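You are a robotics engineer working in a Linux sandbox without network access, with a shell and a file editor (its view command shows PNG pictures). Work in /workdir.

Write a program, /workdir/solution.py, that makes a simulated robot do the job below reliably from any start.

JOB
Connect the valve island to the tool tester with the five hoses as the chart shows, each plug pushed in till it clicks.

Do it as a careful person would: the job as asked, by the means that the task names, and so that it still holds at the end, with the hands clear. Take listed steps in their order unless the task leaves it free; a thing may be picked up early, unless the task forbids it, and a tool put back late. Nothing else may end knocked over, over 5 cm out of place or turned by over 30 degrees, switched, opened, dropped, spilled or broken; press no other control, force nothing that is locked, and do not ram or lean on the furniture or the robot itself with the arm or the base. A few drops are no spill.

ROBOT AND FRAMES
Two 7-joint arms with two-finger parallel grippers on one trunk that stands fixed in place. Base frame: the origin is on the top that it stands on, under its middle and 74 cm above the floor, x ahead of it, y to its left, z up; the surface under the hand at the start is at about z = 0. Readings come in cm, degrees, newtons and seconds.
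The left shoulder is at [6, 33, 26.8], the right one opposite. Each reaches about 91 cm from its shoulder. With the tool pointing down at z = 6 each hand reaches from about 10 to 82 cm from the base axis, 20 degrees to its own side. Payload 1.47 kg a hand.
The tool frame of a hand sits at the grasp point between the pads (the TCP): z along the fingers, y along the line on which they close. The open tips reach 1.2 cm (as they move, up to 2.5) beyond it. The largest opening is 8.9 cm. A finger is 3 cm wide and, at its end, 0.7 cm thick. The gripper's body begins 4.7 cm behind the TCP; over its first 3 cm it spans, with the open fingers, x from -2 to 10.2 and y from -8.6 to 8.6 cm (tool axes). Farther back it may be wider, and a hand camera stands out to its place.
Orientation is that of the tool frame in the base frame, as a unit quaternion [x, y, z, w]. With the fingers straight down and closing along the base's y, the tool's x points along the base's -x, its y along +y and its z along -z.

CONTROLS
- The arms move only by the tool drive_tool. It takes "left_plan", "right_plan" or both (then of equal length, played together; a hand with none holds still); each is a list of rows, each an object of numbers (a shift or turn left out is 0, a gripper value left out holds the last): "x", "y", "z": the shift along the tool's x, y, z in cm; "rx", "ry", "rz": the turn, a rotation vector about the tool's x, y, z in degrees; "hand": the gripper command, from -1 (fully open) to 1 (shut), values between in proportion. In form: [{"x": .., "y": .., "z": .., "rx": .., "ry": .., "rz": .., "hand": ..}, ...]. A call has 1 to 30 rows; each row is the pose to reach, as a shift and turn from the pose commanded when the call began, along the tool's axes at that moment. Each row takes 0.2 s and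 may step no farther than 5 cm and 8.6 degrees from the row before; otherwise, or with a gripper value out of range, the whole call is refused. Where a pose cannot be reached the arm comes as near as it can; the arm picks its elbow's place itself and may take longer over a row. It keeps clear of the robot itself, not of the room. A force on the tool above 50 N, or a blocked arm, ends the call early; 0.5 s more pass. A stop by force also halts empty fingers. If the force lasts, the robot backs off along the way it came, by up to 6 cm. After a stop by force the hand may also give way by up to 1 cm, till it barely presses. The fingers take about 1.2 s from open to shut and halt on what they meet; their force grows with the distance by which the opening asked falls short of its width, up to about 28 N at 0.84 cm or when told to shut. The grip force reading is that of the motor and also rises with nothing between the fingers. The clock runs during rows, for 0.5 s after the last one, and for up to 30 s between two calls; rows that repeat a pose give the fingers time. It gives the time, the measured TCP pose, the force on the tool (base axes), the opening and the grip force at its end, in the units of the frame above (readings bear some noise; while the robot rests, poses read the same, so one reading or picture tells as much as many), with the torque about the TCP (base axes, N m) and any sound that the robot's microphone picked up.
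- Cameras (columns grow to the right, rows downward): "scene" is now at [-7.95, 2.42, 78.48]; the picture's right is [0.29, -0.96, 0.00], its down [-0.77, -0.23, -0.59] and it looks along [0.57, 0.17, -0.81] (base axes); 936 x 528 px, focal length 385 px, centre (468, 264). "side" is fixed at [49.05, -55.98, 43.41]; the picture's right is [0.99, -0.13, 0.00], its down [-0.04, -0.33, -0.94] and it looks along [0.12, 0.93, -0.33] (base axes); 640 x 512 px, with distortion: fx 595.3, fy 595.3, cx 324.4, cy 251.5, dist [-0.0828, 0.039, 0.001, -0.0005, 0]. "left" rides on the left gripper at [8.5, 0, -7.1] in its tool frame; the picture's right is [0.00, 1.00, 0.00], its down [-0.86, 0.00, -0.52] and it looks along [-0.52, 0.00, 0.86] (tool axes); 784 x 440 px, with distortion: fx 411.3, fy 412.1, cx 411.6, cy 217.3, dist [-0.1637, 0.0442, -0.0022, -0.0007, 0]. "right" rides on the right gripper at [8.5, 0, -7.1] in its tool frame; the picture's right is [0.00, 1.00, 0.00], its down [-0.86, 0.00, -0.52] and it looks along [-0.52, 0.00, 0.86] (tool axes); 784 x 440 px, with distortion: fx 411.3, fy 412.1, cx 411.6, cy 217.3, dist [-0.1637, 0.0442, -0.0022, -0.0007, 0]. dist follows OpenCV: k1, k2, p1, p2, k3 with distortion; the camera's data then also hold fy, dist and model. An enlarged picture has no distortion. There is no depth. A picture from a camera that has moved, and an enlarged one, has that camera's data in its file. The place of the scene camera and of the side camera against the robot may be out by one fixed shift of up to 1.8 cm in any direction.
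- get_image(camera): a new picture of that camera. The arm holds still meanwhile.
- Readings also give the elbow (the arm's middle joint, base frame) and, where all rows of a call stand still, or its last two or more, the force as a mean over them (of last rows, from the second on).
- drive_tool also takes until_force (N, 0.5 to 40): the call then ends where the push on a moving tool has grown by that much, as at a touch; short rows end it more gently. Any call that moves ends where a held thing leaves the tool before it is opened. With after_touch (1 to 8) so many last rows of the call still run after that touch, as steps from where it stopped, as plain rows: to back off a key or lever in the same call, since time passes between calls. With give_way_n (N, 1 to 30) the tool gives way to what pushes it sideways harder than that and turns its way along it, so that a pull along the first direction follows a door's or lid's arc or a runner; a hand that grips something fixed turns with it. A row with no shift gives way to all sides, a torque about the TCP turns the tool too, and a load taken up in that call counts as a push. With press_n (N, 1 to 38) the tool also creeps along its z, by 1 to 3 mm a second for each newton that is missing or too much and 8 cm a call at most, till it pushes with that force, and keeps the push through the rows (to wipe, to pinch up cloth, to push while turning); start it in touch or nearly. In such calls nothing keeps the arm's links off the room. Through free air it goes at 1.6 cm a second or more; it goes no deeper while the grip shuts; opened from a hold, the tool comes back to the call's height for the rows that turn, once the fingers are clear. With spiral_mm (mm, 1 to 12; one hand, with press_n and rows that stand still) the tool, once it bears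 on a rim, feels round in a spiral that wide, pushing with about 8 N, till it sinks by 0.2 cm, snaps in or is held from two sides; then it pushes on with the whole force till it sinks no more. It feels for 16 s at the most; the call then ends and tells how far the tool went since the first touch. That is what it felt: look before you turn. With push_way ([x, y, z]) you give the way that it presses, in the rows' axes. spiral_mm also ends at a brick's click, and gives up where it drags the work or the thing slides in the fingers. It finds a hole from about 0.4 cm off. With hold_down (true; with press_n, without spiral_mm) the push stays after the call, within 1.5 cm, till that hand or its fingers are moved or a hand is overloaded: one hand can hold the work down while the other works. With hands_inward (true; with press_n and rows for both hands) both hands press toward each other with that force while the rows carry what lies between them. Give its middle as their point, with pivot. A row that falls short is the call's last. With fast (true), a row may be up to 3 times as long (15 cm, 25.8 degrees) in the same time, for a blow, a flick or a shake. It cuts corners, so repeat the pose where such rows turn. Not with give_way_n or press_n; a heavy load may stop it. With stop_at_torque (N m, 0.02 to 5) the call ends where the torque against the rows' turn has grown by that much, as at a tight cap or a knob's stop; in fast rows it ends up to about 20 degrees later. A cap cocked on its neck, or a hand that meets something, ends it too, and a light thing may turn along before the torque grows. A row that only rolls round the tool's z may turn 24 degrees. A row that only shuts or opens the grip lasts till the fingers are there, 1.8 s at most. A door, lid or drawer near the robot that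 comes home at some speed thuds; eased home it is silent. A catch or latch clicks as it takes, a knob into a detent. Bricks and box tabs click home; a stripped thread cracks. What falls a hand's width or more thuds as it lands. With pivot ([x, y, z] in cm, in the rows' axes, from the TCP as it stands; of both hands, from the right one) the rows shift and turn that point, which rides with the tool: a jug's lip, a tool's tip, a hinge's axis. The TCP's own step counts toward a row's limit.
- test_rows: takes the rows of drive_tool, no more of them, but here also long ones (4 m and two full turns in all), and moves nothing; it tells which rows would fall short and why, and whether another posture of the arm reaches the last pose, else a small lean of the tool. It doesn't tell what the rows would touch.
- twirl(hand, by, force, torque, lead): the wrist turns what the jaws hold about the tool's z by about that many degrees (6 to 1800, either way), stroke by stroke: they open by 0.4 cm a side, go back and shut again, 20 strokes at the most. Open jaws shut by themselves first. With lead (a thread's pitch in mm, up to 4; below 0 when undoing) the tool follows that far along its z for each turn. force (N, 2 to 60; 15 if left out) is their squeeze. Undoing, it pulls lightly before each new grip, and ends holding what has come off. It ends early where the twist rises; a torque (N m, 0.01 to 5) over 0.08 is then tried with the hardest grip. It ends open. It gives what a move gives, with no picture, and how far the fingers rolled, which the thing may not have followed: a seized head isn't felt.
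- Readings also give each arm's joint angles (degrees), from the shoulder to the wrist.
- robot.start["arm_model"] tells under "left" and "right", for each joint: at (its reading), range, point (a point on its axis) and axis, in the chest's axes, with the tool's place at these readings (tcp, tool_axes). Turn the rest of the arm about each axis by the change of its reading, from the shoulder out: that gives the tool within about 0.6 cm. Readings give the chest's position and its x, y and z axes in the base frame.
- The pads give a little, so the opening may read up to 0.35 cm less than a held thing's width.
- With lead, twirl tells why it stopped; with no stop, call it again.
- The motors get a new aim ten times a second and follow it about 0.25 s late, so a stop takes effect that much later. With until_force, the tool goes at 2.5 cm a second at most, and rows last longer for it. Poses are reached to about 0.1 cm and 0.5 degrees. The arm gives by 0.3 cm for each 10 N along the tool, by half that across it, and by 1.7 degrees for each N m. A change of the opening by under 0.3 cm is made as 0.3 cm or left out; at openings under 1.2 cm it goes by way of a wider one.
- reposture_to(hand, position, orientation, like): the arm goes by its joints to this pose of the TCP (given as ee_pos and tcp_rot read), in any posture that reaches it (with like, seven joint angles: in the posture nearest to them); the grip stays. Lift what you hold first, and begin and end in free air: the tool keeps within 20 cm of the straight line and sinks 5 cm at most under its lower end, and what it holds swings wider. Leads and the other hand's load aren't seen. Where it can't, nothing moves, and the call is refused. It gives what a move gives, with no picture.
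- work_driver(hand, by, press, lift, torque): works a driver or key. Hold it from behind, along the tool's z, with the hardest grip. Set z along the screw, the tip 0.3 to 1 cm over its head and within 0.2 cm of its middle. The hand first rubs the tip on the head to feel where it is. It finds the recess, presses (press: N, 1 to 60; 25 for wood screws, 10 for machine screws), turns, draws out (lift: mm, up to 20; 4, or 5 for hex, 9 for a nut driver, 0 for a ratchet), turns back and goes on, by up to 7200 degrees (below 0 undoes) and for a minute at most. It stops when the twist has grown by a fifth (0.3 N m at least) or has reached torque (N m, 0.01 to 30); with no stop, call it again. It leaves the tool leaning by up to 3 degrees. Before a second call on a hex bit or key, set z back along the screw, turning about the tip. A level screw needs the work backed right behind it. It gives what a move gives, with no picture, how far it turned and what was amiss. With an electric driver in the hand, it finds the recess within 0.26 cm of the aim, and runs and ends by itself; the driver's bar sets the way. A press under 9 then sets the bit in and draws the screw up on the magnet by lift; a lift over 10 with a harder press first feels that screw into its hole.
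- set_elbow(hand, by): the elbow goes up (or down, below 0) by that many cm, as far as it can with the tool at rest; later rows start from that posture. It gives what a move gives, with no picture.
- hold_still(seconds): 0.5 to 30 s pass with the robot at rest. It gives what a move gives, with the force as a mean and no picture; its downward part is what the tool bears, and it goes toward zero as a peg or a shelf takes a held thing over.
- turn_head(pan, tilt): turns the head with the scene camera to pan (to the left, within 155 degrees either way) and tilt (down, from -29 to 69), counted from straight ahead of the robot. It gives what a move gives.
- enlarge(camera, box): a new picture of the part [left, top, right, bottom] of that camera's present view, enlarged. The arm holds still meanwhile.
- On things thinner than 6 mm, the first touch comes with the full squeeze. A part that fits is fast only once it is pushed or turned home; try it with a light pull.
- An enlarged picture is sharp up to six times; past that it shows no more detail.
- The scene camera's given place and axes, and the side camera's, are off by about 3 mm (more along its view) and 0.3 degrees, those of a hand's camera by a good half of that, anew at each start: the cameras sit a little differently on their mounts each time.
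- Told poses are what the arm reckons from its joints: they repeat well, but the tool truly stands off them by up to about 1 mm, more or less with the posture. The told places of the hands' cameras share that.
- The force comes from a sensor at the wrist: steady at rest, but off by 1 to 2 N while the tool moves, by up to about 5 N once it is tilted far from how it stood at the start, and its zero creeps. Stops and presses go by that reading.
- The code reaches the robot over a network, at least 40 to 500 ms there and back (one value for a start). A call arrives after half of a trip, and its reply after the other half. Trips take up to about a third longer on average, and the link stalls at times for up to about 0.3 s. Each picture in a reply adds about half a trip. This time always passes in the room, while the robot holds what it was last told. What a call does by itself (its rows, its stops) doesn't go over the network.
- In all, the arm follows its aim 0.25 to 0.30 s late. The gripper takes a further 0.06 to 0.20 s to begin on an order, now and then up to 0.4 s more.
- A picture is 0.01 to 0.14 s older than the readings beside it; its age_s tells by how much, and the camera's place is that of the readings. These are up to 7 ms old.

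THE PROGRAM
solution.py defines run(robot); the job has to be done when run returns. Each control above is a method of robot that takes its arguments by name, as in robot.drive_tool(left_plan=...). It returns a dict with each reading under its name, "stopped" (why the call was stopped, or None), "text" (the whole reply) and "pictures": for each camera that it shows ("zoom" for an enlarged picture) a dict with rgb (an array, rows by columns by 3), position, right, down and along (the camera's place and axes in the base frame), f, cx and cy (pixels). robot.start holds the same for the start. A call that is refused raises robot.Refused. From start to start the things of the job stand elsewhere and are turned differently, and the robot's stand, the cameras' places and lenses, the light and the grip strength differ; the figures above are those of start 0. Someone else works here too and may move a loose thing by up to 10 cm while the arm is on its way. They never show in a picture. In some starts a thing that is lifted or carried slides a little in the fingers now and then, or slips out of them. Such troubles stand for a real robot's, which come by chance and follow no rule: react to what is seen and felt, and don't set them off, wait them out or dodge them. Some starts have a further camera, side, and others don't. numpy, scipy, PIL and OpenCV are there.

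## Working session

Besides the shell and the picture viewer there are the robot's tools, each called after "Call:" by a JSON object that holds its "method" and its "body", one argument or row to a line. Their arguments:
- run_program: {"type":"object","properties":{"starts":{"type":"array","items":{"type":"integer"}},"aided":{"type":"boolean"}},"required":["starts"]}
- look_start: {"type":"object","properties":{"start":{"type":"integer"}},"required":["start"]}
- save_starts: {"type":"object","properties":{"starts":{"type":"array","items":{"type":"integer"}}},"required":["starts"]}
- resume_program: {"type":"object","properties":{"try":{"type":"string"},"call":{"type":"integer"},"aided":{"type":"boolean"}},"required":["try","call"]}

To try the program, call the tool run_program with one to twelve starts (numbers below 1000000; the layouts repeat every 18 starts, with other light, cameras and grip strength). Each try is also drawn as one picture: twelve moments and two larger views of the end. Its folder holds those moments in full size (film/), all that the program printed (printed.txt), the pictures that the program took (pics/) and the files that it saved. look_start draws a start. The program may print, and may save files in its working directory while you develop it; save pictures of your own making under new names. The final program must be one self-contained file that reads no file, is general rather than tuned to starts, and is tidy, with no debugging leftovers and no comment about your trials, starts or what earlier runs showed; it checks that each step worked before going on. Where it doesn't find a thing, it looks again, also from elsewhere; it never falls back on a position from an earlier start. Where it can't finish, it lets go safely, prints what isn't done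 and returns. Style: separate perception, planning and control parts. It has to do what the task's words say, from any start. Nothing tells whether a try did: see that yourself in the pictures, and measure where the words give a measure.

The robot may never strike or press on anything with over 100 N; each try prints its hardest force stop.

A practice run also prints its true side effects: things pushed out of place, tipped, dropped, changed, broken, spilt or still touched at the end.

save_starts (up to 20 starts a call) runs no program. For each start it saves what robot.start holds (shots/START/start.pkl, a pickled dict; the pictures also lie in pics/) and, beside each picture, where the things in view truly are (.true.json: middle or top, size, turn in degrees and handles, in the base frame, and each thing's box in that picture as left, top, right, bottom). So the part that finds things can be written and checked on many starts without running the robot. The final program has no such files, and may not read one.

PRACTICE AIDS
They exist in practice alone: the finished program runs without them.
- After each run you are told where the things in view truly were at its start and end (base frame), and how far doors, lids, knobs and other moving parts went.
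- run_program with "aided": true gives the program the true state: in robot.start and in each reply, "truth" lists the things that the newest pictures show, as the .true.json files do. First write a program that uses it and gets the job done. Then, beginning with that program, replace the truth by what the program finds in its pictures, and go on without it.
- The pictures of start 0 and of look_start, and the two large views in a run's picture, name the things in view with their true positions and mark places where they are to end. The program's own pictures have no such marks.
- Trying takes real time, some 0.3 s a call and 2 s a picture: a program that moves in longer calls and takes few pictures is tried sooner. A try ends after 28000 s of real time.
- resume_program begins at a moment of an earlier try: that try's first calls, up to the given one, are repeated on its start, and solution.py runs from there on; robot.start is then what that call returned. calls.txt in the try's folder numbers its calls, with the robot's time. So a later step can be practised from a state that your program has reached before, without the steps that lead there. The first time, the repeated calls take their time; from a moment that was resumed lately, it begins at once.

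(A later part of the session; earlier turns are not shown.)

```bash
cd /workdir && cat src/3_*.py
```

```text
# ----------------------------------------------------------------------------------------------
# Planning: the arm's posture
# ----------------------------------------------------------------------------------------------

ELBOW_OUT = np.array([80.0, 40.0, -80.0, 110.0, 30.0, 80.0, 0.0])
POLE_FOOT = np.array([-3.0, 0.0, 0.0])


def plan_posture(model, pose, head):
    """Joint angles for a pose in the base frame, or None.

    The elbow swings away from the chart, as far as the pole of the robot's head leaves room.
    """
    pole, joints = np.linspace(POLE_FOOT, head, 30), ELBOW_OUT
    for swivel in range(64, -25, -8):
        joints = model.solve(pose, swivel, joints)
        if joints is None:
            return None
        shoulder, elbow, wrist = model.chain(joints)[0][[1, 3, 5]]
        links = np.vstack([np.linspace(shoulder, elbow, 10), np.linspace(elbow, wrist, 10)])
        within = np.all((joints > model.limits[:, 0] + 6) & (joints < model.limits[:, 1] - 6))
        if within and np.linalg.norm(links[:, None] - pole, axis=-1).min() > 16.0:
            return joints
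    return None


# ----------------------------------------------------------------------------------------------
# Planning: grasps
# ----------------------------------------------------------------------------------------------

PLUG_LEAN = 8.0             # keeps the hand's body off the box while a plug goes in
PLUG_OPENINGS = (2.5, 2.05)
HOSE_OPENING = 1.7
GRIP_BEHIND_TIP = 3.5
FINGERTIPS = np.array([0.0, 0.0, FINGER_END])


@dataclass
class Grasp:
    plug: Plug
    spot: np.ndarray            # where the fingers come down
    direction: np.ndarray       # of the hose there, toward the plug's tip
    reach: float                # how far the spot is from the plug's tip
    opening: float
    heading: float
    lean: float = 0.0
    roll: float = 0.0

    @property
    def on_plug(self):
        return self.reach < 5.0

    @property
    def width(self):
        return BODY_WIDTH if self.on_plug else HOSE_WIDTH

    @property
    def pose(self):
        """The tool's pose astride the thing, with the fingers' lowest edge on the table."""
        axes = tool_axes(self.heading, self.lean, self.roll)
        height = np.abs(axes[2, :2]) @ (FINGER_HALF_WIDTH, self.opening / 2 + FINGER_THICKNESS)
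        pose = Pose.placing(FINGERTIPS, [*self.spot, self.width / 2], axes)
        return pose.backed((self.width / 2 - height) / axes[2, 2])


def hand_points(opening):
    """Points on the hand's outline, in its tool frame."""
    gap = opening / 2
    sections = [(2.5, 1.6, gap + 0.7), (1.2, 1.6, gap + 1.5), (-0.7, 1.6, gap + 1.6), (-2.5, 1.6, gap + 2.0),
                (-3.5, 1.2, gap + 3.4), (-4.6, 1.2, gap + 5.3), (-5.6, 1.2, gap + 5.2), (-5.0, 2.8, 5.2),
                (-8.0, 3.1, 5.3), (-12.0, 3.5, 5.2), (-8.3, 5.8, 1.9)]
    points = [(a * x, b * y, z) for z, x, y in sections for a in (-1, 0, 1) for b in (-1, 0, 1)]
    return np.array(points + [(x, y, -6.5) for x in (7.0, 9.0, 10.6) for y in (-2.2, 2.2)])


def crowding(table, grasp, margin):
    """The share of the fingers' room that is taken up; the fingers thicken upward, so plugs need more."""
    def strips(inner, outer, length):
        across = np.linspace(inner, outer, 8)
        return placed(patch_points((-length, length, 18), np.r_[-across, across]), grasp.spot, grasp.direction)

    gap, back = grasp.opening / 2, grasp.opening / 2 + FINGER_THICKNESS
    length = FINGER_HALF_WIDTH + 0.2 + (0.0 if grasp.on_plug else margin)
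    taken = [table.read(table.things, strips(max(gap - 0.1, grasp.width / 2 + 0.35), back + 0.35, length)),
             table.read(table.bulky, strips(back, back + 0.7 + 0.04 * abs(grasp.roll), length))]
    if not grasp.on_plug:
        # The nipple of a plug nearby may lie hidden under the hose.
        taken.append(table.others(grasp.plug.colour, strips(0.0, gap, length + NIPPLE_LENGTH)))
    return max((part > 0.5).mean() for part in taken)


def grasp_fits(bench, table, grasp, caution=1.0):
    """Whether the fingers have room there, and the hand keeps off the boxes."""
    return (bench.inside_table(grasp.spot) > 0.3
            and bench.clearance(grasp.pose.apply(hand_points(grasp.opening))) > 0.2 + 0.2 * caution
            and crowding(table, grasp, 0.5 * caution) < 0.03 - 0.015 * caution)


def plug_grasps(plug):
    """Grasps from which a plug can be pushed into a port."""
    return [Grasp(plug, plug.tip - GRIP_BEHIND_TIP * plug.direction, plug.direction, GRIP_BEHIND_TIP, opening,
                  heading_of(-plug.direction), PLUG_LEAN) for opening in PLUG_OPENINGS]


def hose_grasps(plug, best_reach, farthest):
    """Grasps along a plug's hose, the more handy ones first."""
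    grasps = []
    for index in range(4, len(plug.hose) - 4, 2):
        reach = np.linalg.norm(plug.tip - plug.hose[0]) + index * TableMap.TRACE_STEP
        direction = plug.hose[index - 4] - plug.hose[index + 4]
        direction /= np.linalg.norm(direction)
        spot = plug.hose[index - 2:index + 3].mean(axis=0)
        grasps += [Grasp(plug, spot, direction, reach, HOSE_OPENING, heading)
                   for heading in (heading_of(direction), heading_of(-direction))
                   if reach <= farthest and abs(heading) < 135]
    return sorted(grasps, key=lambda grasp: abs(grasp.reach - best_reach) + abs(grasp.heading - 90) / 40)


def grasps_near(table, grasp):
    """Grasps that are nearly the same as one that was planned from an older look."""
    def moved(spot, direction, **changes):
        turn = wrapped(heading_of(direction) - heading_of(grasp.direction))
        return replace(grasp, spot=spot, direction=direction, heading=grasp.heading + turn, **changes)

    colour, found = grasp.plug.colour, []
    if grasp.on_plug:
        found = [moved(plug.tip - grasp.reach * plug.direction, plug.direction, plug=plug)
                 for plug in table.plugs(colour)]
    for offset in () if grasp.on_plug else (0.0, 1.2, -1.2, 2.4, -2.4):
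        hose = table.hose_at(colour, grasp.spot - offset * grasp.direction)
        if hose is not None and grasp.reach + offset > 6.5:
            found.append(moved(hose[0], hose[1] * np.sign(hose[1] @ grasp.direction), reach=grasp.reach + offset))
    return [new for new in found
            if np.linalg.norm(new.spot - grasp.spot) < 3.0 and abs(new.heading - grasp.heading) < 25]


def wall_grasps(bench, plugs):
    """Grasps on a hose that lies along the boxes, with the wrist rolled away from them."""
    ranked = []
    for plug in plugs:
        on_plug = [Grasp(plug, plug.middle, plug.direction, NIPPLE_LENGTH + BODY_LENGTH / 2, 2.3, heading)
                   for heading in (heading_of(plug.direction), heading_of(-plug.direction))]
        for grasp in on_plug + hose_grasps(plug, 0.0, 26.0):
            for roll in (0, 8, 16, 22, 28) if grasp.on_plug else (0, 6, 11):
                # Far along the bench the stretched arm comes near the chart.
                cost = roll / grasp.width + 0.1 * grasp.spot[1] + (50 if grasp.spot[1] > bench.last - 4 else 0)
                ranked.append((cost, replace(grasp, roll=roll * np.sign(grasp.heading))))
    return [grasp for _, grasp in sorted(ranked, key=lambda entry: entry[0]) if grasp.spot[0] < bench.face + 9]


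# ----------------------------------------------------------------------------------------------
# Planning: where the hoses wait
# ----------------------------------------------------------------------------------------------

ELBOW_UP_Y = 15.0           # nearer than this the elbow has to be up, to pass the pole of the robot's head


def lane_range(bench):
    """The least and the greatest x for a hose that waits beside the boxes."""
    return bench.face + 3.5, min(bench.front - 7.5, bench.face + 24)


def plan_lanes(bench, plugs):
    """The x of a lane for each colour, in the order in which the hoses lie."""
    order = sorted(plugs, key=lambda colour: np.mean([plug.middle[0] for plug in plugs[colour]] or lane_range(bench)))
    return dict(zip(order, np.linspace(*lane_range(bench), len(order))))


def is_in_the_way(bench, plugs):
    """Whether a loose hose lies where the finished loops are to lie, or may do so unseen."""
    if not any(plug.is_far_end for plug in plugs):
        return any(plug.middle[1] > bench.first + 3 - HOSE_LENGTH for plug in plugs)
    return any(plug.middle[1] > bench.first + (5.0 if plug.middle[0] > bench.face + 7 else -1.8) for plug in plugs)


def staging_cost(colour, lane, waiting, bench):
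    """How much drawing this hose into its lane would stir the other waiting hoses."""
    others = np.vstack([np.empty((0, 2))] + [np.vstack([plug.tip, plug.middle, plug.hose])
                                             for other, plugs in waiting.items() if other != colour for plug in plugs])
    in_lane = (np.abs(others[:, 0] - lane) < 2.0) & (others[:, 1] < bench.first + 2)
    return 4 * max(plug.covered for plug in waiting[colour]) + min(0.1 * in_lane.sum(), 2.0)


def staging_grasps(plugs):
    """Grasps near a hose's near end."""
    near = min(plugs, key=lambda plug: plug.middle[1])
    return hose_grasps(near, 39.0, 42.0)[:24] if near.is_far_end else hose_grasps(near, 11.0, 24.0)


def staging_path(bench, grasp, lane, obstacle):
    """The fingers' way that draws a hose into its lane, with its far tip just beside the boxes."""
    whole = HOSE_LENGTH + 4
    end_x = lane + 0.3 * (np.mean(lane_range(bench)) + 2 - lane)
    far_tip = max(bench.first - 1.0, obstacle[1] + 7.5 + whole if end_x > obstacle[0] - 8 else -np.inf)
    end_y = far_tip - (grasp.reach if grasp.plug.is_far_end else whole - grasp.reach)
    entry_y = max(grasp.spot[1] - max(5.0, 0.6 * abs(lane - grasp.spot[0])), end_y)
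    entry_x = max(lane, bench.face + 7.5) if entry_y > bench.first - 6 else lane
    axes = tool_axes(90.0 * np.sign(grasp.heading))
    return [grasp.pose.backed(5.0), Pose.placing(FINGERTIPS, [entry_x, entry_y, 5.0], axes),
            Pose.placing(FINGERTIPS, [lane, max(min(entry_y, ELBOW_UP_Y), end_y), 5.0], axes),
            Pose.placing(FINGERTIPS, [end_x, end_y, 4.0], axes)]


def urgency(bench, plug, port):
    """A far end that is in the way goes first, then those on top, those whose tails land clear, the outer ones."""
    landing = port.place[1] - 0.7 * HOSE_LENGTH - bench.first
    return plug.is_far_end, is_in_the_way(bench, [plug]), plug.covered < 0.3, max(landing, 0.0), plug.middle[0]


def retrieving_move(port, grasp):
    """The shift and the turn that lay a plugged-in hose back along the table."""
    place = port.place[:2] + (0.82 * grasp.reach - 2) * direction_of(-55.0)
    turn = np.clip(wrapped(-75.0 - heading_of(-grasp.direction)), -130 - grasp.heading, 130 - grasp.heading)
    return place - grasp.spot, turn


def carry_path(bench, start, goal):
    """The way from a lifted plug to above a port; a trailing hose is kept off the table's edge."""
    above = Pose(np.array([goal.position[0] + 3, goal.position[1], start.position[2]]), goal.axes)
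    heading, path = heading_of(start.axes[:, 0]), []
    if abs(heading + 90) < 45:
        first, last = start.position[1] + 12, above.position[1] - 7
        for y in np.linspace(first, last, max(int((last - first) / 20) + 2, 0)):
            x = np.clip(start.position[0] - 4, bench.face + 8.5, bench.front - 16)
            path.append(Pose(np.array([x, y, start.position[2]]), tool_axes(-85.0, PLUG_LEAN)))
    return path + [above]


def clear_spot_shift(bench, table, plug, anchor=None):
    """The shortest shift that brings a plug to where the fingers have room for it, or None."""
    shifts = np.array([(dx, dy) for dx in np.arange(-14, 14.1, 1.0) for dy in np.arange(-4, 14.1, 1.0)])
    for shift in shifts[np.argsort(np.linalg.norm(shifts, axis=1))]:
        moved = Plug(plug.colour, plug.middle + shift, plug.direction)
        grasp = replace(plug_grasps(moved)[0], opening=5.0)
        room = placed(patch_points((-4, 4, 17), np.linspace(-3.2, 3.2, 15)), moved.middle, moved.direction)
        slack = anchor is None or np.linalg.norm(moved.middle - anchor.place[:2]) < HOSE_LENGTH - 5
        if (slack and np.linalg.norm(shift) > 2 and bench.inside_table(moved.middle) > 4 and table.sees(room).all()
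                and table.others(plug.colour, room).max() < 0.5
                and bench.clearance(grasp.pose.apply(hand_points(grasp.opening))) > 0.5):
            return shift
    return None
```

```bash
cd /workdir && cat src/4_*.py
```

```text
# ----------------------------------------------------------------------------------------------
# Control: the arm
# ----------------------------------------------------------------------------------------------

class Setback(Exception):
    """A step didn't work out; the job goes on from a new look."""


class Arm:
    """One arm with its hand and its camera, commanded in the bench frame."""

    def __init__(self, robot, side, frame):
        self.robot, self.side, self.frame = robot, side, frame
        self.reply = robot.start
        self.model = ArmModel(robot.start["arm_model"][side], np.array(robot.start["chest position"]))
        self.head = np.array(robot.start["pictures"]["scene"]["position"], float)
        self.picture, self.picture_pose = robot.start["pictures"][side], self.pose
        self.mount_error = np.zeros(3)

    def reading(self, name):
        return np.array(self.reply[f"{self.side}_{name}"], float)

    @property
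    def pose(self):
        axes = Rotation.from_quat(self.reading("tcp_rot")).as_matrix()
        return Pose(self.reading("ee_pos") @ self.frame, self.frame.T @ axes)

    @property
    def force(self):
        steady = f"{self.side}_mean force" in self.reply
        return self.reading("mean force" if steady else "wrist_force") @ self.frame

    @property
    def width(self):
        return float(self.reading("width"))

    @property
    def holds_something(self):
        return 0.2 < self.width < 1.62

    @property
    def heard_click(self):
        return any(line.startswith("heard") and ("snap" in line or "click" in line)
                   for line in self.reply["text"].splitlines())

    def in_base(self, pose):
        return Pose(self.frame @ pose.position, self.frame @ pose.axes)

    def posture(self, pose):
        return plan_posture(self.model, self.in_base(pose), self.head)

    def drive(self, steps, opening=None, **options):
        """One call of rows, each a shift and a turn in the bench frame; tells why it stopped."""
        axes = self.pose.axes
        rows = [dict(zip(("x", "y", "z", "rx", "ry", "rz"), map(float, np.r_[shift @ axes, turn @ axes])))
                for shift, turn in steps]
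        if opening is not None:
            rows[0]["hand"] = float(np.clip(1 - 2 * opening / FULL_OPENING, -1, 1))
        self.reply = self.robot.drive_tool(**{f"{self.side}_plan": rows}, **options)
        return self.reply["stopped"]

    def nudge(self, shift, step=1.0, **options):
        """Shift the tool from its commanded pose, which also holds under a load."""
        count = max(1, int(np.ceil(np.linalg.norm(shift) / step)))
        return self.drive([(np.asarray(shift, float) * (i + 1) / count, np.zeros(3)) for i in range(count)], **options)

    def grip(self, opening):
        self.nudge(np.zeros(3), opening=opening)

    def follow(self, *poses, step=3.0, opening=None):
        """Take the unloaded tool through some poses in straight lines."""
        path, last = [], self.pose
        for pose in poses:
            shift = pose.position - last.position
            turn = Rotation.from_matrix(pose.axes @ last.axes.T).as_rotvec()
            count = max(1, int(np.ceil(max(np.linalg.norm(shift) / step, np.degrees(np.linalg.norm(turn)) / 7.5))))
            path += [Pose(last.position + shift * part, Rotation.from_rotvec(turn * part).as_matrix() @ last.axes)
                     for part in np.arange(1, count + 1) / count]
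            last = pose
        for first in range(0, len(path), 30):
            start = self.pose
            stopped = self.drive([(pose.position - start.position,
                                   Rotation.from_matrix(pose.axes @ start.axes.T).as_rotvec(degrees=True))
                                  for pose in path[first:first + 30]], opening)
            if stopped:
                raise Setback(f"a move was stopped: {stopped}")
        if np.linalg.norm(self.pose.position - last.position) > 1.0:
            raise Setback("a move fell short")

    def reposture(self, pose, joints):
        """Go by the joints to a pose of the base frame."""
        self.reply = self.robot.reposture_to(
            hand=self.side, position=pose.position.tolist(), like=joints.tolist(),
            orientation=Rotation.from_matrix(pose.axes).as_quat().tolist())

    def travel(self, pose):
        """Go through free air to a pose, with the elbow away from the chart."""
        joints = self.posture(pose)
        if joints is None:
            raise Setback("a pose is out of reach")
        try:
            self.reposture(self.in_base(pose), joints)
        except self.robot.Refused:
            self.follow(pose)
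        if self.reply["stopped"]:
            raise Setback(f"a move was stopped: {self.reply['stopped']}")

    def rise(self, height, opening=None):
        """Lift the tool straight up to that height, if it is lower; a cramped arm changes its posture."""
        pose = self.pose
        if pose.position[2] < height - 0.5 or opening is not None:
            goal = pose.shifted(UP * max(height - pose.position[2], 0))
            try:
                self.follow(goal, opening=opening)
            except Setback:
                self.travel(goal.shifted(5 * UP))

    def raise_elbow(self):
        with suppress(self.robot.Refused):
            self.reply = self.robot.set_elbow(hand=self.side, by=12.0)

    def look(self, past_fingers=False):
        """A picture from the hand camera; its free view ends where the fingers begin, unless told."""
        self.picture = self.robot.get_image(camera=self.side)["pictures"][self.side]
        self.picture_pose = self.pose
        camera = Camera(self.picture, self.frame, self.pose.axes @ self.mount_error)
        if not past_fingers:
            finger_end = FINGER_END - 1.3 * (self.width / FULL_OPENING) ** 3
            camera.free_rows = camera.project(self.pose.apply([FINGER_HALF_WIDTH + 0.2, 0, finger_end + 0.1]))[1]
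        return camera

    def zoom(self, points):
        """An enlarged picture of some points."""
        in_tool = (np.asarray(points) - self.pose.position) @ self.pose.axes
        camera = Camera(self.picture, self.frame)
        pixels, size = camera.project(self.picture_pose.apply(in_tool)), np.array(camera.rgb.shape[1::-1])
        half = np.clip((np.ptp(pixels, axis=0) / size).max(), 1 / 6, 0.95) * size / 2
        middle = np.clip((pixels.min(axis=0) + pixels.max(axis=0)) / 2, half, size - half)
        box = [int(value) for value in np.r_[middle - half, middle + half]]
        picture = self.robot.enlarge(camera=self.side, box=box)["pictures"]["zoom"]
        return Camera(picture, self.frame, self.pose.axes @ self.mount_error)


# ----------------------------------------------------------------------------------------------
# Control: taking, laying down and pushing in
# ----------------------------------------------------------------------------------------------

ARM_GIVE = 0.03             # cm for each newton along the fingers
PUSH_LIMIT = 33.0


def touch_down(arm, pose):
    """Bring the fingers down on the table at a pose, and ease off; tells the TCP's height at the touch."""
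    arm.follow(pose.backed(1.6), step=2.5)
    free = arm.force[2]
    arm.nudge(2.1 * pose.axes[:, 2], step=0.25, until_force=4.0)
    height = arm.pose.position[2]
    arm.nudge(UP * (0.12 + ARM_GIVE * max(arm.force[2] - free, 0)))
    if height > pose.position[2] + 0.25:
        raise Setback("the fingers came down on something")
    return height


def close_on(arm, grasp):
    """Shut the fingers; a rolled hand follows its lower finger down."""
    sink = abs(np.sin(np.radians(grasp.roll))) * ((grasp.opening - grasp.width) / 2 + 0.2)
    arm.nudge(-sink * UP, opening=0.0)
    check_hold(arm, grasp)


def check_hold(arm, grasp):
    least, most = (1.2, 1.62) if grasp.on_plug else (0.35, 0.635)
    if not least < arm.width < most:
        raise Setback(f"the fingers read {arm.width:.2f} cm")


def lay_down(arm, height, opening):
    """Lower the tool toward that height, or till it touches, and let go."""
    if arm.pose.position[2] > height:
        arm.nudge(UP * (height - arm.pose.position[2]), until_force=5.0)
    arm.grip(opening)


def push_home(arm, tip, hole):
    """Push the held plug at a hole, yielding sideways. Tells whether it clicked, and how far it sank."""
    free, clicked, touch = arm.force, False, None
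    step = np.array([-0.6, 0.0, 0.0])
    for _ in range(26):
        arm.nudge(step, step=0.25)
        load = arm.force - free
        depth = hole[0] - arm.pose.apply(tip)[0]
        if touch is None and load[0] > 2.5:
            touch = depth
        sunk = 0.0 if touch is None else depth - touch
        clicked = arm.heard_click
        on_face = load[0] > 12.0 and sunk < 0.25 and depth < 0.8
        if clicked or on_face or load[0] > PUSH_LIMIT or depth > 2.6 or arm.reply["stopped"]:
            break
        advance = 0.15 if np.linalg.norm(load[1:]) > 4.0 else 0.3
        step = np.array([-advance, 0.015 * load[1], 0.015 * load[2] - (0.15 * advance if load[0] > 2.5 else 0)])
    unload(arm, free)
    return clicked and holds_fast(arm, free), sunk


def unload(arm, free):
    """Give way till the tool bears no more than it did in free air."""
    for _ in range(4):
        load = arm.force - free
        if np.linalg.norm(load) < 2.5:
            break
        arm.nudge(load * (0.052, 0.02, 0.02) + UP * 0.008 * load[0], step=0.5)


def holds_fast(arm, free):
    """Try a seated plug with a light pull."""
    seat = arm.pose.position[0]
    pull = np.array([0.33 + 0.065 * np.clip(arm.force[0] - free[0], -2.0, 4.0), 0.0, 0.0])
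    arm.nudge(pull)
    fast = free[0] - arm.force[0] > 2.0 and arm.pose.position[0] - seat < 0.25
    arm.nudge([-0.3, 0, 0])
    return fast
```

```bash
cd /workdir && cat src/5_*.py; cat src/9_dev.py
```

```text
# ----------------------------------------------------------------------------------------------
# The job
# ----------------------------------------------------------------------------------------------

SEARCH_HEADING = -45.0      # the bench lies across the robot's left front
SEARCH_STATIONS = ((29, 52), (30, 68), (29, 60), (29, 42), (35, 50), (24, 52), (26, 74), (35, 66))
CHART_VIEWS = ((14, -10, 36, 70, -10), (16, -20, 38, 70, -25), (15, -2, 32, 76, -2), (12, -6, 42, 62, -8))
SURVEY_SHIFTS = ((0, 0, 0), (-2, 7, -3), (1, -9, 0), (-1, 14, 2), (2, -16, -4))
TRAVEL_HEIGHT = 14.0
CARRY_HEIGHT = 10.0
HOVER = 10.0
PROBES = ((0, 0), (0, 1), (0, -1), (1, 0), (-1, 0), (0, 2), (0, -2), (1, 1), (-1, -1), (-1, 1), (1, -1))
PROBE_STEP = 0.28
INSERT_AXES = tool_axes(0.0, PLUG_LEAN)
HELD_TIP = np.array([-3.5, 0.0, 2.6])       # where a well-held plug's tip is in the tool frame
NIPPLE_BULGE = 0.2          # how far the nipple's outline shows beyond its tip
SEATED_GAP = 0.3
INSPECTION_VIEWS = (((10, 0, 22), 36), ((6, -5, 24), 26))
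MOST_STEPS = 80
MOST_SETBACKS_IN_A_ROW = 12


class Job:
    def __init__(self, robot):
        self.robot = robot
        frame = turn_about_z(SEARCH_HEADING)
        self.arm, self.idle_arm = Arm(robot, "left", frame), Arm(robot, "right", frame)
        self.bench = None
        self.wiring = {}
        self.connected = set()      # the ports that have their plug
        self.seated = set()         # those whose plug is known to be home
        self.lanes = {}
        self.aim_error = np.zeros(3)
        self.setbacks = 0
        self.failed_spots = []

    # Getting to know the bench.

    def make_room(self):
        """Swing the right arm aside and bring the left one over the bench."""
        joints = self.idle_arm.model.home - 65 * np.eye(7)[0]
        pose = self.idle_arm.model.chain(joints)[2]
        self.idle_arm.reposture(pose.shifted(UP * max(40 - pose.position[2], 0)), joints)
        self.arm.rise(46.0, opening=FULL_OPENING)
        self.arm.travel(Pose(np.array([20.0, 50.0, 44.0]), tool_axes(0.0)))

    def search_ports(self):
        """Look along the bench till both rows of ports are found; the same pictures set the camera true."""
        arm, rows, cameras = self.arm, [], []
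        arm.mount_error = np.zeros(3)
        for x, y in SEARCH_STATIONS:
            for place, tilt in (((x - 7, y, 24), 42), ((x, y, 19), 62)):
                arm.travel(Pose.viewing(place, tilt))
                cameras.append(arm.look())
            row = find_port_row(cameras[-2:], np.arange(x - 30, x - 15, 0.4), np.arange(y - 20, y + 20, 0.12),
                                np.arange(0.5, 9, 0.12), rows)
            if row is not None:
                rows.append(row)
            if len(rows) == 2:
                arm.mount_error = mount_error(cameras, arm.pose)
                return sorted(rows, key=lambda row: row[0, 1])
        raise Setback("the ports weren't found")

    def measure_ports(self, row):
        """Take a close look at a row of ports: their places and their labels."""
        middle = row.mean(axis=0)
        corners = [row[0] + (0, -2.6, -2), row[-1] + (0, 2.6, -2), row[0] + (0, -2.6, 4), row[-1] + (0, 2.6, 4)]
        for heading in (0.0, -12.0, -24.0, -36.0):
            # Both views have the same axes, so an error in the camera's mount shifts all ports alike.
            poses = [Pose.viewing(middle + turn_about_z(heading) @ offset, 59, heading)
                     for offset in ((12.5, 0, 16.0), (16.0, 0, 11.0))]
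            if any(self.arm.posture(pose.shifted([1.0, 1.0, 0])) is None for pose in poses):
                continue
            cameras = []
            for pose in poses:
                self.arm.travel(pose)
                cameras.append(self.arm.zoom(corners))
            places = refine_port_row(cameras, row)
            if places is not None:
                pitch = places[1, 1] - places[0, 1]
                return [Port(place, port_label(cameras[1], place, pitch)) for place in places]
        raise Setback("a row of ports couldn't be measured")

    def read_wiring(self):
        middle = np.array([self.bench.face, (self.bench.first + self.bench.last) / 2, 0.0])
        lines = {}
        for *offset, tilt, heading in CHART_VIEWS:
            self.arm.travel(Pose.viewing(middle + offset, tilt, heading))
            seen = read_chart(self.arm.look(past_fingers=True), middle + (-20, -3, 18))
            lines.update({colour: labels for colour, labels in seen.items() if is_legible(labels, self.bench.ports)})
            wiring = match_chart(lines, self.bench.ports) if len(lines) == HOSE_COUNT else None
            if wiring:
                return wiring
        raise Setback("the chart couldn't be read")

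    def learn_bench(self):
        self.make_room()
        rows = [self.measure_ports(row) for row in self.search_ports()[::-1]][::-1]
        self.bench = Bench(rows)
        self.wiring = self.read_wiring()

    # Looking at the hoses.

    def survey(self):
        """Look down on the table, from another place after a setback: its map, and the loose plugs by colour."""
        arm, bench = self.arm, self.bench
        arm.rise(TRAVEL_HEIGHT, opening=2.4 if abs(arm.width - 2.4) > 0.8 else None)
        place = np.array([bench.face + 23, bench.first + (3 if self.connected else 12), 50.0])
        place += SURVEY_SHIFTS[self.setbacks % len(SURVEY_SHIFTS)]
        arm.travel(Pose.viewing(place, 21))
        camera = arm.look()
        if np.isinf(bench.front):
            bench.front, bench.end = table_edges(camera, bench)
        table = TableMap(camera, bench, (bench.face - 6, place[1] - 46), (42, 96), 10)
        plugs = {}
        for colour, ports in self.wiring.items():
            seated = [table.seated_plug(colour, port) for port in ports if port in self.connected]
            if len(seated) < 2:
                plugs[colour] = table.plugs(colour, seated)
        return table, plugs

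    def inspect(self, ports):
        """Look down on some ports of a row: how far their plugs stand off their seats, for those that show."""
        colours = {port: colour for colour, pair in self.wiring.items() for port in pair}
        middle, gaps = np.mean([port.place for port in ports], axis=0), {}
        self.arm.rise(TRAVEL_HEIGHT + 4, opening=2.4)
        for offset, tilt in INSPECTION_VIEWS:
            self.arm.travel(Pose.viewing(middle + offset, tilt))
            camera = self.arm.zoom([ports[0].place + (-1, -6, 0), ports[-1].place + (8, 6, 0)])
            for port in ports:
                gap = plug_gap(camera, port, colours[port], white_of(camera.rgb))
                if gap is not None:
                    gaps[port] = min(gap, gaps.get(port, gap))
            if all(gaps.get(port, np.inf) < SEATED_GAP for port in ports):
                break
        return gaps

    def look_again(self, grasp):
        """From close above a grasp, that grasp as the thing now lies."""
        self.arm.travel(grasp.pose.backed(HOVER))
        table = TableMap(self.arm.look(), self.bench, grasp.spot - 9, (18, 18), 22)
        for new in grasps_near(table, grasp):
            if grasp_fits(self.bench, table, new, caution=0.0):
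                return new
        raise Setback(f"the {COLOURS[grasp.plug.colour]} hose doesn't lie as it did")

    # Handling the hoses.

    def first_fitting(self, table, grasps):
        """The first grasp that has room, is within reach and hasn't failed twice."""
        for grasp in grasps:
            failures = sum(np.linalg.norm(grasp.spot - spot) < 1.2 for spot in self.failed_spots)
            if failures < 2 and grasp_fits(self.bench, table, grasp) and self.arm.posture(grasp.pose) is not None:
                return grasp
        return None

    def take(self, grasp):
        """Take hold of a plug or a hose; tells the grasp as it was made and the table's height."""
        self.failed_spots.append(grasp.spot)
        grasp = self.look_again(grasp)
        self.arm.follow(grasp.pose.backed(7.5), opening=grasp.opening)
        table_height = touch_down(self.arm, grasp.pose) - grasp.pose.position[2]
        close_on(self.arm, grasp)
        return grasp, table_height

    def shift_by(self, grasp, shift, turn=0.0):
        """Take a hose or a plug and lay it down a little way off."""
        grasp, _ = self.take(grasp)
        goal = replace(grasp, spot=grasp.spot + shift, heading=grasp.heading + turn).pose
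        self.arm.follow(grasp.pose.backed(5.5), goal.shifted(5 * UP))
        check_hold(self.arm, grasp)
        lay_down(self.arm, goal.position[2] + 0.5, grasp.opening)

    def draw_aside(self, grasp):
        """Take a hose and draw it into its lane."""
        grasp, _ = self.take(grasp)
        other_base = self.idle_arm.model.points[0] @ self.arm.frame
        *lead_in, end = staging_path(self.bench, grasp, self.lanes[grasp.plug.colour], other_base)
        self.arm.follow(*lead_in)
        self.arm.raise_elbow()
        self.arm.follow(end)
        check_hold(self.arm, grasp)
        lay_down(self.arm, grasp.pose.position[2] + 0.5, grasp.opening)

    def stage_one(self, table, waiting):
        """Draw one of the hoses that are in the way into its lane, or first off the boxes; tells if it could."""
        order = sorted(waiting, key=lambda colour: staging_cost(colour, self.lanes[colour], waiting, self.bench))
        grasp = self.first_fitting(table, [grasp for colour in order for grasp in staging_grasps(waiting[colour])])
        if grasp is not None:
            self.draw_aside(grasp)
            return True
        grasp = self.first_fitting(table, [grasp for colour in order for grasp in wall_grasps(self.bench, waiting[colour])])
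        if grasp is not None and grasp.plug.is_far_end:
            self.shift_by(grasp, (self.bench.face + 13 - grasp.spot[0], -2.0))
        elif grasp is not None:
            self.draw_aside(grasp)
        return grasp is not None

    def free_plug(self, table, plugs, anchor=None):
        """Move one of some plugs by its hose to where the fingers have room for it."""
        for plug in plugs:
            grasp = self.first_fitting(table, hose_grasps(plug, 8.0, 15.0))
            shift = clear_spot_shift(self.bench, table, plug, anchor)
            if grasp is not None and shift is not None:
                return self.shift_by(grasp, shift)
        for plug in plugs:
            grasp = self.first_fitting(table, hose_grasps(plug, 15.0, 42.0 if anchor is None else 25.0))
            if grasp is not None:
                return self.shift_by(grasp, -7.0 * grasp.direction)
        raise Setback("no plug can be freed")

    def retrieve(self, table, colour, port):
        """Lay a hose that is plugged in at one end back along the table, so that its other end shows."""
        plug = table.seated_plug(colour, port)
        table.trace(plug)
        grasps = [grasp for grasp in hose_grasps(plug, 42.0, 42.0)
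                  if grasp.reach > 18 and self.bench.inside_table(grasp.spot) > 2.0 and abs(grasp.heading) < 100]
        grasp = self.first_fitting(table, grasps)
        if grasp is None:
            raise Setback(f"the {COLOURS[colour]} hose's free end is out of sight")
        self.shift_by(grasp, *retrieving_move(port, grasp))

    # Plugging in.

    def see_tip(self, tip):
        camera = self.arm.zoom(self.arm.pose.apply([tip + (-2.2, -1, 0), tip + (2.6, 1, 0)]))
        return held_tip(camera, self.arm.pose, tip[2])

    def connect(self, table, grasp, port, anchor=None):
        """Take a plug and push it into a port till it clicks; failing that, bring it over a clear spot."""
        arm = self.arm
        grasp, table_height = self.take(grasp)
        tip = (np.r_[grasp.plug.tip, table_height + BODY_WIDTH / 2] - arm.pose.position) @ arm.pose.axes * (1, 0, 1)
        first_seen = self.see_tip(tip)
        if first_seen is None or abs(first_seen - tip[0] + NIPPLE_BULGE) > 0.4:
            first_seen = tip[0] - NIPPLE_BULGE
        lifted = arm.pose.shifted(UP * (CARRY_HEIGHT - arm.pose.position[2]))
        path = [lifted] + carry_path(self.bench, lifted, Pose.placing(tip, port.place + (1.0, 0, 0), INSERT_AXES))
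        arm.follow(lifted)
        for pose in path[1:]:
            check_hold(arm, grasp)
            arm.travel(pose)
        if not self.insert(grasp, port, tip, first_seen):
            arm.follow(path[-1])
            arm.travel(path[-2])
            held = Plug(grasp.plug.colour, path[-2].position[:2], -direction_of(heading_of(path[-2].axes[:, 0])))
            shift = clear_spot_shift(self.bench, table, held, anchor)
            if shift is not None:
                arm.follow(path[-2].shifted([*shift, 0.0]))
            raise Setback("a plug didn't go in")
        arm.grip(2.3)
        self.connected.add(port)
        if port not in self.seated:
            self.settle([port])

    def insert(self, grasp, port, tip, first_seen):
        """Feel for the hole with the held plug, and push it home. Tells whether it is in the hole."""
        arm = self.arm
        for probe in PROBES:
            check_hold(arm, grasp)
            seen = self.see_tip(tip)
            slide = 0.0 if seen is None else seen - first_seen
            if abs(slide) > (0.5 if self.setbacks < 2 else 1.3):
                break
            now = slid_tip(tip, slide)
            aim = port.place + self.aim_error + PROBE_STEP * np.r_[0, probe]
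            standoff = 0.7 + 0.6 * abs(slide)
            arm.follow(Pose.placing(now, aim + (standoff + 0.6, 0, 0), INSERT_AXES), step=2.0)
            arm.follow(Pose.placing(now, aim + (standoff, 0, 0), INSERT_AXES))
            seated, sunk = push_home(arm, now, aim)
            if seated:
                self.seated.add(port)
                if abs(slide) < 0.25:
                    self.aim_error = (self.aim_error + arm.pose.apply(now) + (NIPPLE_LENGTH, 0, 0) - port.place) / 2
            if seated or sunk > 0.45:
                return True
            arm.nudge([max(aim[0] + standoff + 0.6 - arm.pose.apply(now)[0], 0.1), 0, 0])
        return False

    def reseat(self, port, gap):
        """Take a plug that sits only part way in its port, and push it home."""
        arm, hole = self.arm, port.place + self.aim_error
        pose = Pose.placing(HELD_TIP + (-0.2, 0, 0), hole + (gap - NIPPLE_LENGTH, 0, 0), INSERT_AXES)
        arm.travel(pose.backed(HOVER))
        arm.follow(pose.backed(3.0), opening=2.4)
        if arm.nudge(3.0 * INSERT_AXES[:, 2], step=0.4, until_force=5.0):
            raise Setback("the fingers came down on something")
        arm.grip(0.0)
        if arm.width > 1.2 and push_home(arm, HELD_TIP, hole)[0]:
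            self.seated.add(port)
        arm.grip(2.3)

    def settle(self, ports):
        """See which ports of a row have their plugs home, and push on those that are only part way in."""
        gaps = self.inspect(ports)
        self.connected -= set(ports) - set(gaps)
        self.seated = (self.seated - set(ports)) | {port for port, gap in gaps.items() if gap < SEATED_GAP}
        for port, gap in gaps.items():
            if port not in self.seated:
                self.reseat(port, gap)

    # The order of work.

    def finish_hose(self, table, colour, plugs):
        """Go on with a hose that has one end plugged in."""
        anchor, port = sorted(self.wiring[colour], key=lambda port: port not in self.connected)
        if not plugs:
            if self.setbacks == 0:
                raise Setback(f"the {COLOURS[colour]} hose's free end is out of sight")
            return self.retrieve(table, colour, anchor)
        grasp = self.first_fitting(table, plug_grasps(plugs[0]))
        if grasp is None:
            return self.free_plug(table, plugs, anchor)
        self.connect(table, grasp, port, anchor)

    def begin_hose(self, table, plugs):
        """Plug the far end of a waiting hose into its farther port; after many setbacks either end will do."""
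        ends = [plug for found in plugs.values() for plug in found if plug.is_far_end or self.setbacks > 4]
        ends.sort(key=lambda plug: urgency(self.bench, plug, self.wiring[plug.colour][0]), reverse=True)
        grasp = self.first_fitting(table, [grasp for plug in ends for grasp in plug_grasps(plug)])
        if grasp is None:
            return self.free_plug(table, ends)
        self.connect(table, grasp, self.wiring[grasp.plug.colour][0])

    def handle_next(self):
        """Look at the table and do the next thing with a hose."""
        table, plugs = self.survey()
        self.lanes = self.lanes or plan_lanes(self.bench, plugs)
        begun = [colour for colour in plugs if self.connected & set(self.wiring[colour])]
        waiting = {colour: found for colour, found in plugs.items() if is_in_the_way(self.bench, found)}
        if begun:
            self.finish_hose(table, begun[0], plugs[begun[0]])
        elif self.setbacks > MOST_SETBACKS_IN_A_ROW / 2 or not self.stage_one(table, waiting):
            self.begin_hose(table, plugs)

    def advance(self):
        """Do the next step of the job; tells whether all is done and checked."""
        if not self.wiring:
            self.learn_bench()
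        elif len(self.connected) < len(self.bench.ports):
            self.handle_next()
        else:
            for row in self.bench.rows:
                self.settle(row)
            if self.connected - self.seated:
                raise Setback("a plug won't go home")
            return len(self.seated) == len(self.bench.ports)
        return False

    def let_go(self):
        """Lay down whatever the fingers hold, and lift the hand clear."""
        with suppress(Setback, self.robot.Refused):
            if self.arm.holds_something and self.arm.pose.position[0] > self.bench.face + 5:
                lay_down(self.arm, FINGER_END + 1.5, 2.4)
            else:
                self.arm.grip(2.4)
            self.arm.rise(TRAVEL_HEIGHT + 6)

    def work(self):
        """Do the job; tells what kept it from being finished, or None."""
        trouble = "it took too many steps"
        for _ in range(MOST_STEPS):
            try:
                if self.advance():
                    trouble = None
                    break
                self.setbacks, self.failed_spots = 0, []
            except (Setback, self.robot.Refused) as setback:
                self.let_go()
                self.setbacks += 1
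                if self.setbacks == MOST_SETBACKS_IN_A_ROW:
                    trouble = str(setback)
                    break
        self.let_go()
        return trouble


def run(robot):
    job = Job(robot)
    trouble = job.work()
    if trouble is None:
        print("All five hoses are connected as the chart shows.")
    else:
        left = [COLOURS[colour] for colour, ports in job.wiring.items() if set(ports) - job.seated]
        print(f"Not done ({trouble}). Hoses not connected at both ends: {', '.join(left) or 'all'}.")


# ---- development harness ----
import time as _t, pickle as _pk
np.set_printoptions(precision=2, suppress=True, linewidth=220)
_log = open('log.txt', 'w')
def LOG(*a):
    print(*a, file=_log, flush=True)
class _Spy:
    def __init__(s, r):
        s._r = r; s.start = r.start; s.Refused = r.Refused; s.n = 0; s.job = None
    def __getattr__(s, name):
        f = getattr(s._r, name)
        def g(**kw):
            import sys
            who = []; fr = sys._getframe(1)
            while fr and len(who) < 4: who.append(fr.f_code.co_name); fr = fr.f_back
            who = '<'.join(w for w in who if w not in ('drive', 'reposture'))
            try: r = f(**kw)
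            except s.Refused as e:
                s.n += 1; LOG(s.n, 'REFUSED', name, who, e); raise
            s.n += 1
            if 'left_ee_pos' in r and name not in ('get_image', 'enlarge'):
                F = turn_about_z(-45); R = F.T @ Rotation.from_quat(r['left_tcp_rot']).as_matrix()
                std = ('time', 'chest', 'head ', 'left_', 'right_', 'left joints', 'right joints')
                LOG(s.n, r['time'], who, 'p', np.array(r['left_ee_pos']) @ F, 'h%.0f' % heading_of(R[:, 0]), 'F', np.array(r.get('left_mean force', r['left_wrist_force'])) @ F,
                    'w', r['left_width'], 'q', [int(v) for v in r['left_joint angles']] if name == 'reposture_to' or 'follow' in who else '', *[l for l in r['text'].split('\n') if not l.startswith(std)])
            else: LOG(s.n, name, who)
            return r
        return g
def _wrap(owner, name, show):
    get = (lambda: owner[name]) if isinstance(owner, dict) else (lambda: getattr(owner, name))
    f = get()
    def g(*a, **k):
        r = f(*a, **k); show(r, *a); return r
    if isinstance(owner, dict): owner[name] = g
    else: setattr(owner, name, g)
_PAL = np.array([[0,0,255],[0,220,255],[0,180,0],[255,60,0],[0,0,0],[255,255,255]], np.uint8)
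def _show_plugs(r, m, colour, *a):
    LOG('   plugs', COLOURS[colour], [(p.middle.round(2).tolist(), round(heading_of(p.direction)), len(p.hose), round(p.covered, 1)) for p in r])
_wrap(TableMap, 'plugs', _show_plugs)
_wrap(globals(), 'find_port_row', lambda r, *a: LOG('   row', None if r is None else r[[0, 4]].ravel()))
_wrap(globals(), 'refine_port_row', lambda r, *a: LOG('   fine', None if r is None else r[[0, 4]].ravel()))
_wrap(globals(), 'read_chart', lambda r, *a: LOG('   chart', list(r)))
_wrap(globals(), 'match_chart', lambda r, l, ports: LOG('   wiring', r and {COLOURS[c]: [ports.index(p) for p in v] for c, v in r.items()}))
_wrap(globals(), 'held_tip', lambda r, *a: LOG('   held tip', r))
def _pre(owner, name, show):
    f = getattr(owner, name)
    def g(*a, **k):
        show(*a); return f(*a, **k)
    setattr(owner, name, g)
_pre(Job, 'take', lambda j, g: LOG('## take', COLOURS[g.plug.colour], g.spot, 'r%.1f h%.0f o%.1f roll%.0f' % (g.reach, g.heading, g.opening, g.roll)))
_wrap(Job, 'look_again', lambda g, j, g0: LOG('   again', g.spot - g0.spot, 'dh %.1f' % (g.heading - g0.heading)))
_pre(Job, 'connect', lambda j, t, g, p, *a: LOG('   port', j.bench.ports.index(p), p.place))
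_wrap(Job, 'connect', lambda r, j, *a: LOG('   aim', j.aim_error))
_pre(Job, 'see_tip', lambda j, t: LOG('   tip', t))
_wrap(globals(), 'push_home', lambda r, a, t, h: LOG('   pushed', bool(r[0]), '%.2f' % r[1], a.pose.apply(t) - h))
_wrap(globals(), 'plan_lanes', lambda r, *a: LOG('   lanes', {COLOURS[c]: round(float(v), 1) for c, v in r.items()}))
_init = Setback.__init__
def _sb(self, *a): _init(self, *a); LOG('   SETBACK', *a)
Setback.__init__ = _sb
_run = run
def run(robot):
    try: _run(_Spy(robot))
    except Exception:
        import traceback; LOG(traceback.format_exc()); print('CRASH', traceback.format_exc()[-150:])
_wrap(globals(), 'table_edges', lambda r, *a: LOG('   edges', r))
_pre(Job, 'shift_by', lambda j, g, s, t=0: LOG('## shift', np.array(s), t))
_wrap(Job, 'inspect', lambda r, *a: LOG('## gaps', [round(float(v), 2) for v in r.values()]))
_pre(Job, 'reseat', lambda j, p, g: LOG('## reseat', j.bench.ports.index(p), g))
_pre(Job, 'retrieve', lambda j, *a: LOG('## retrieve'))
_wrap(globals(), 'mount_error', lambda r, *a: LOG('## mount', r))
```

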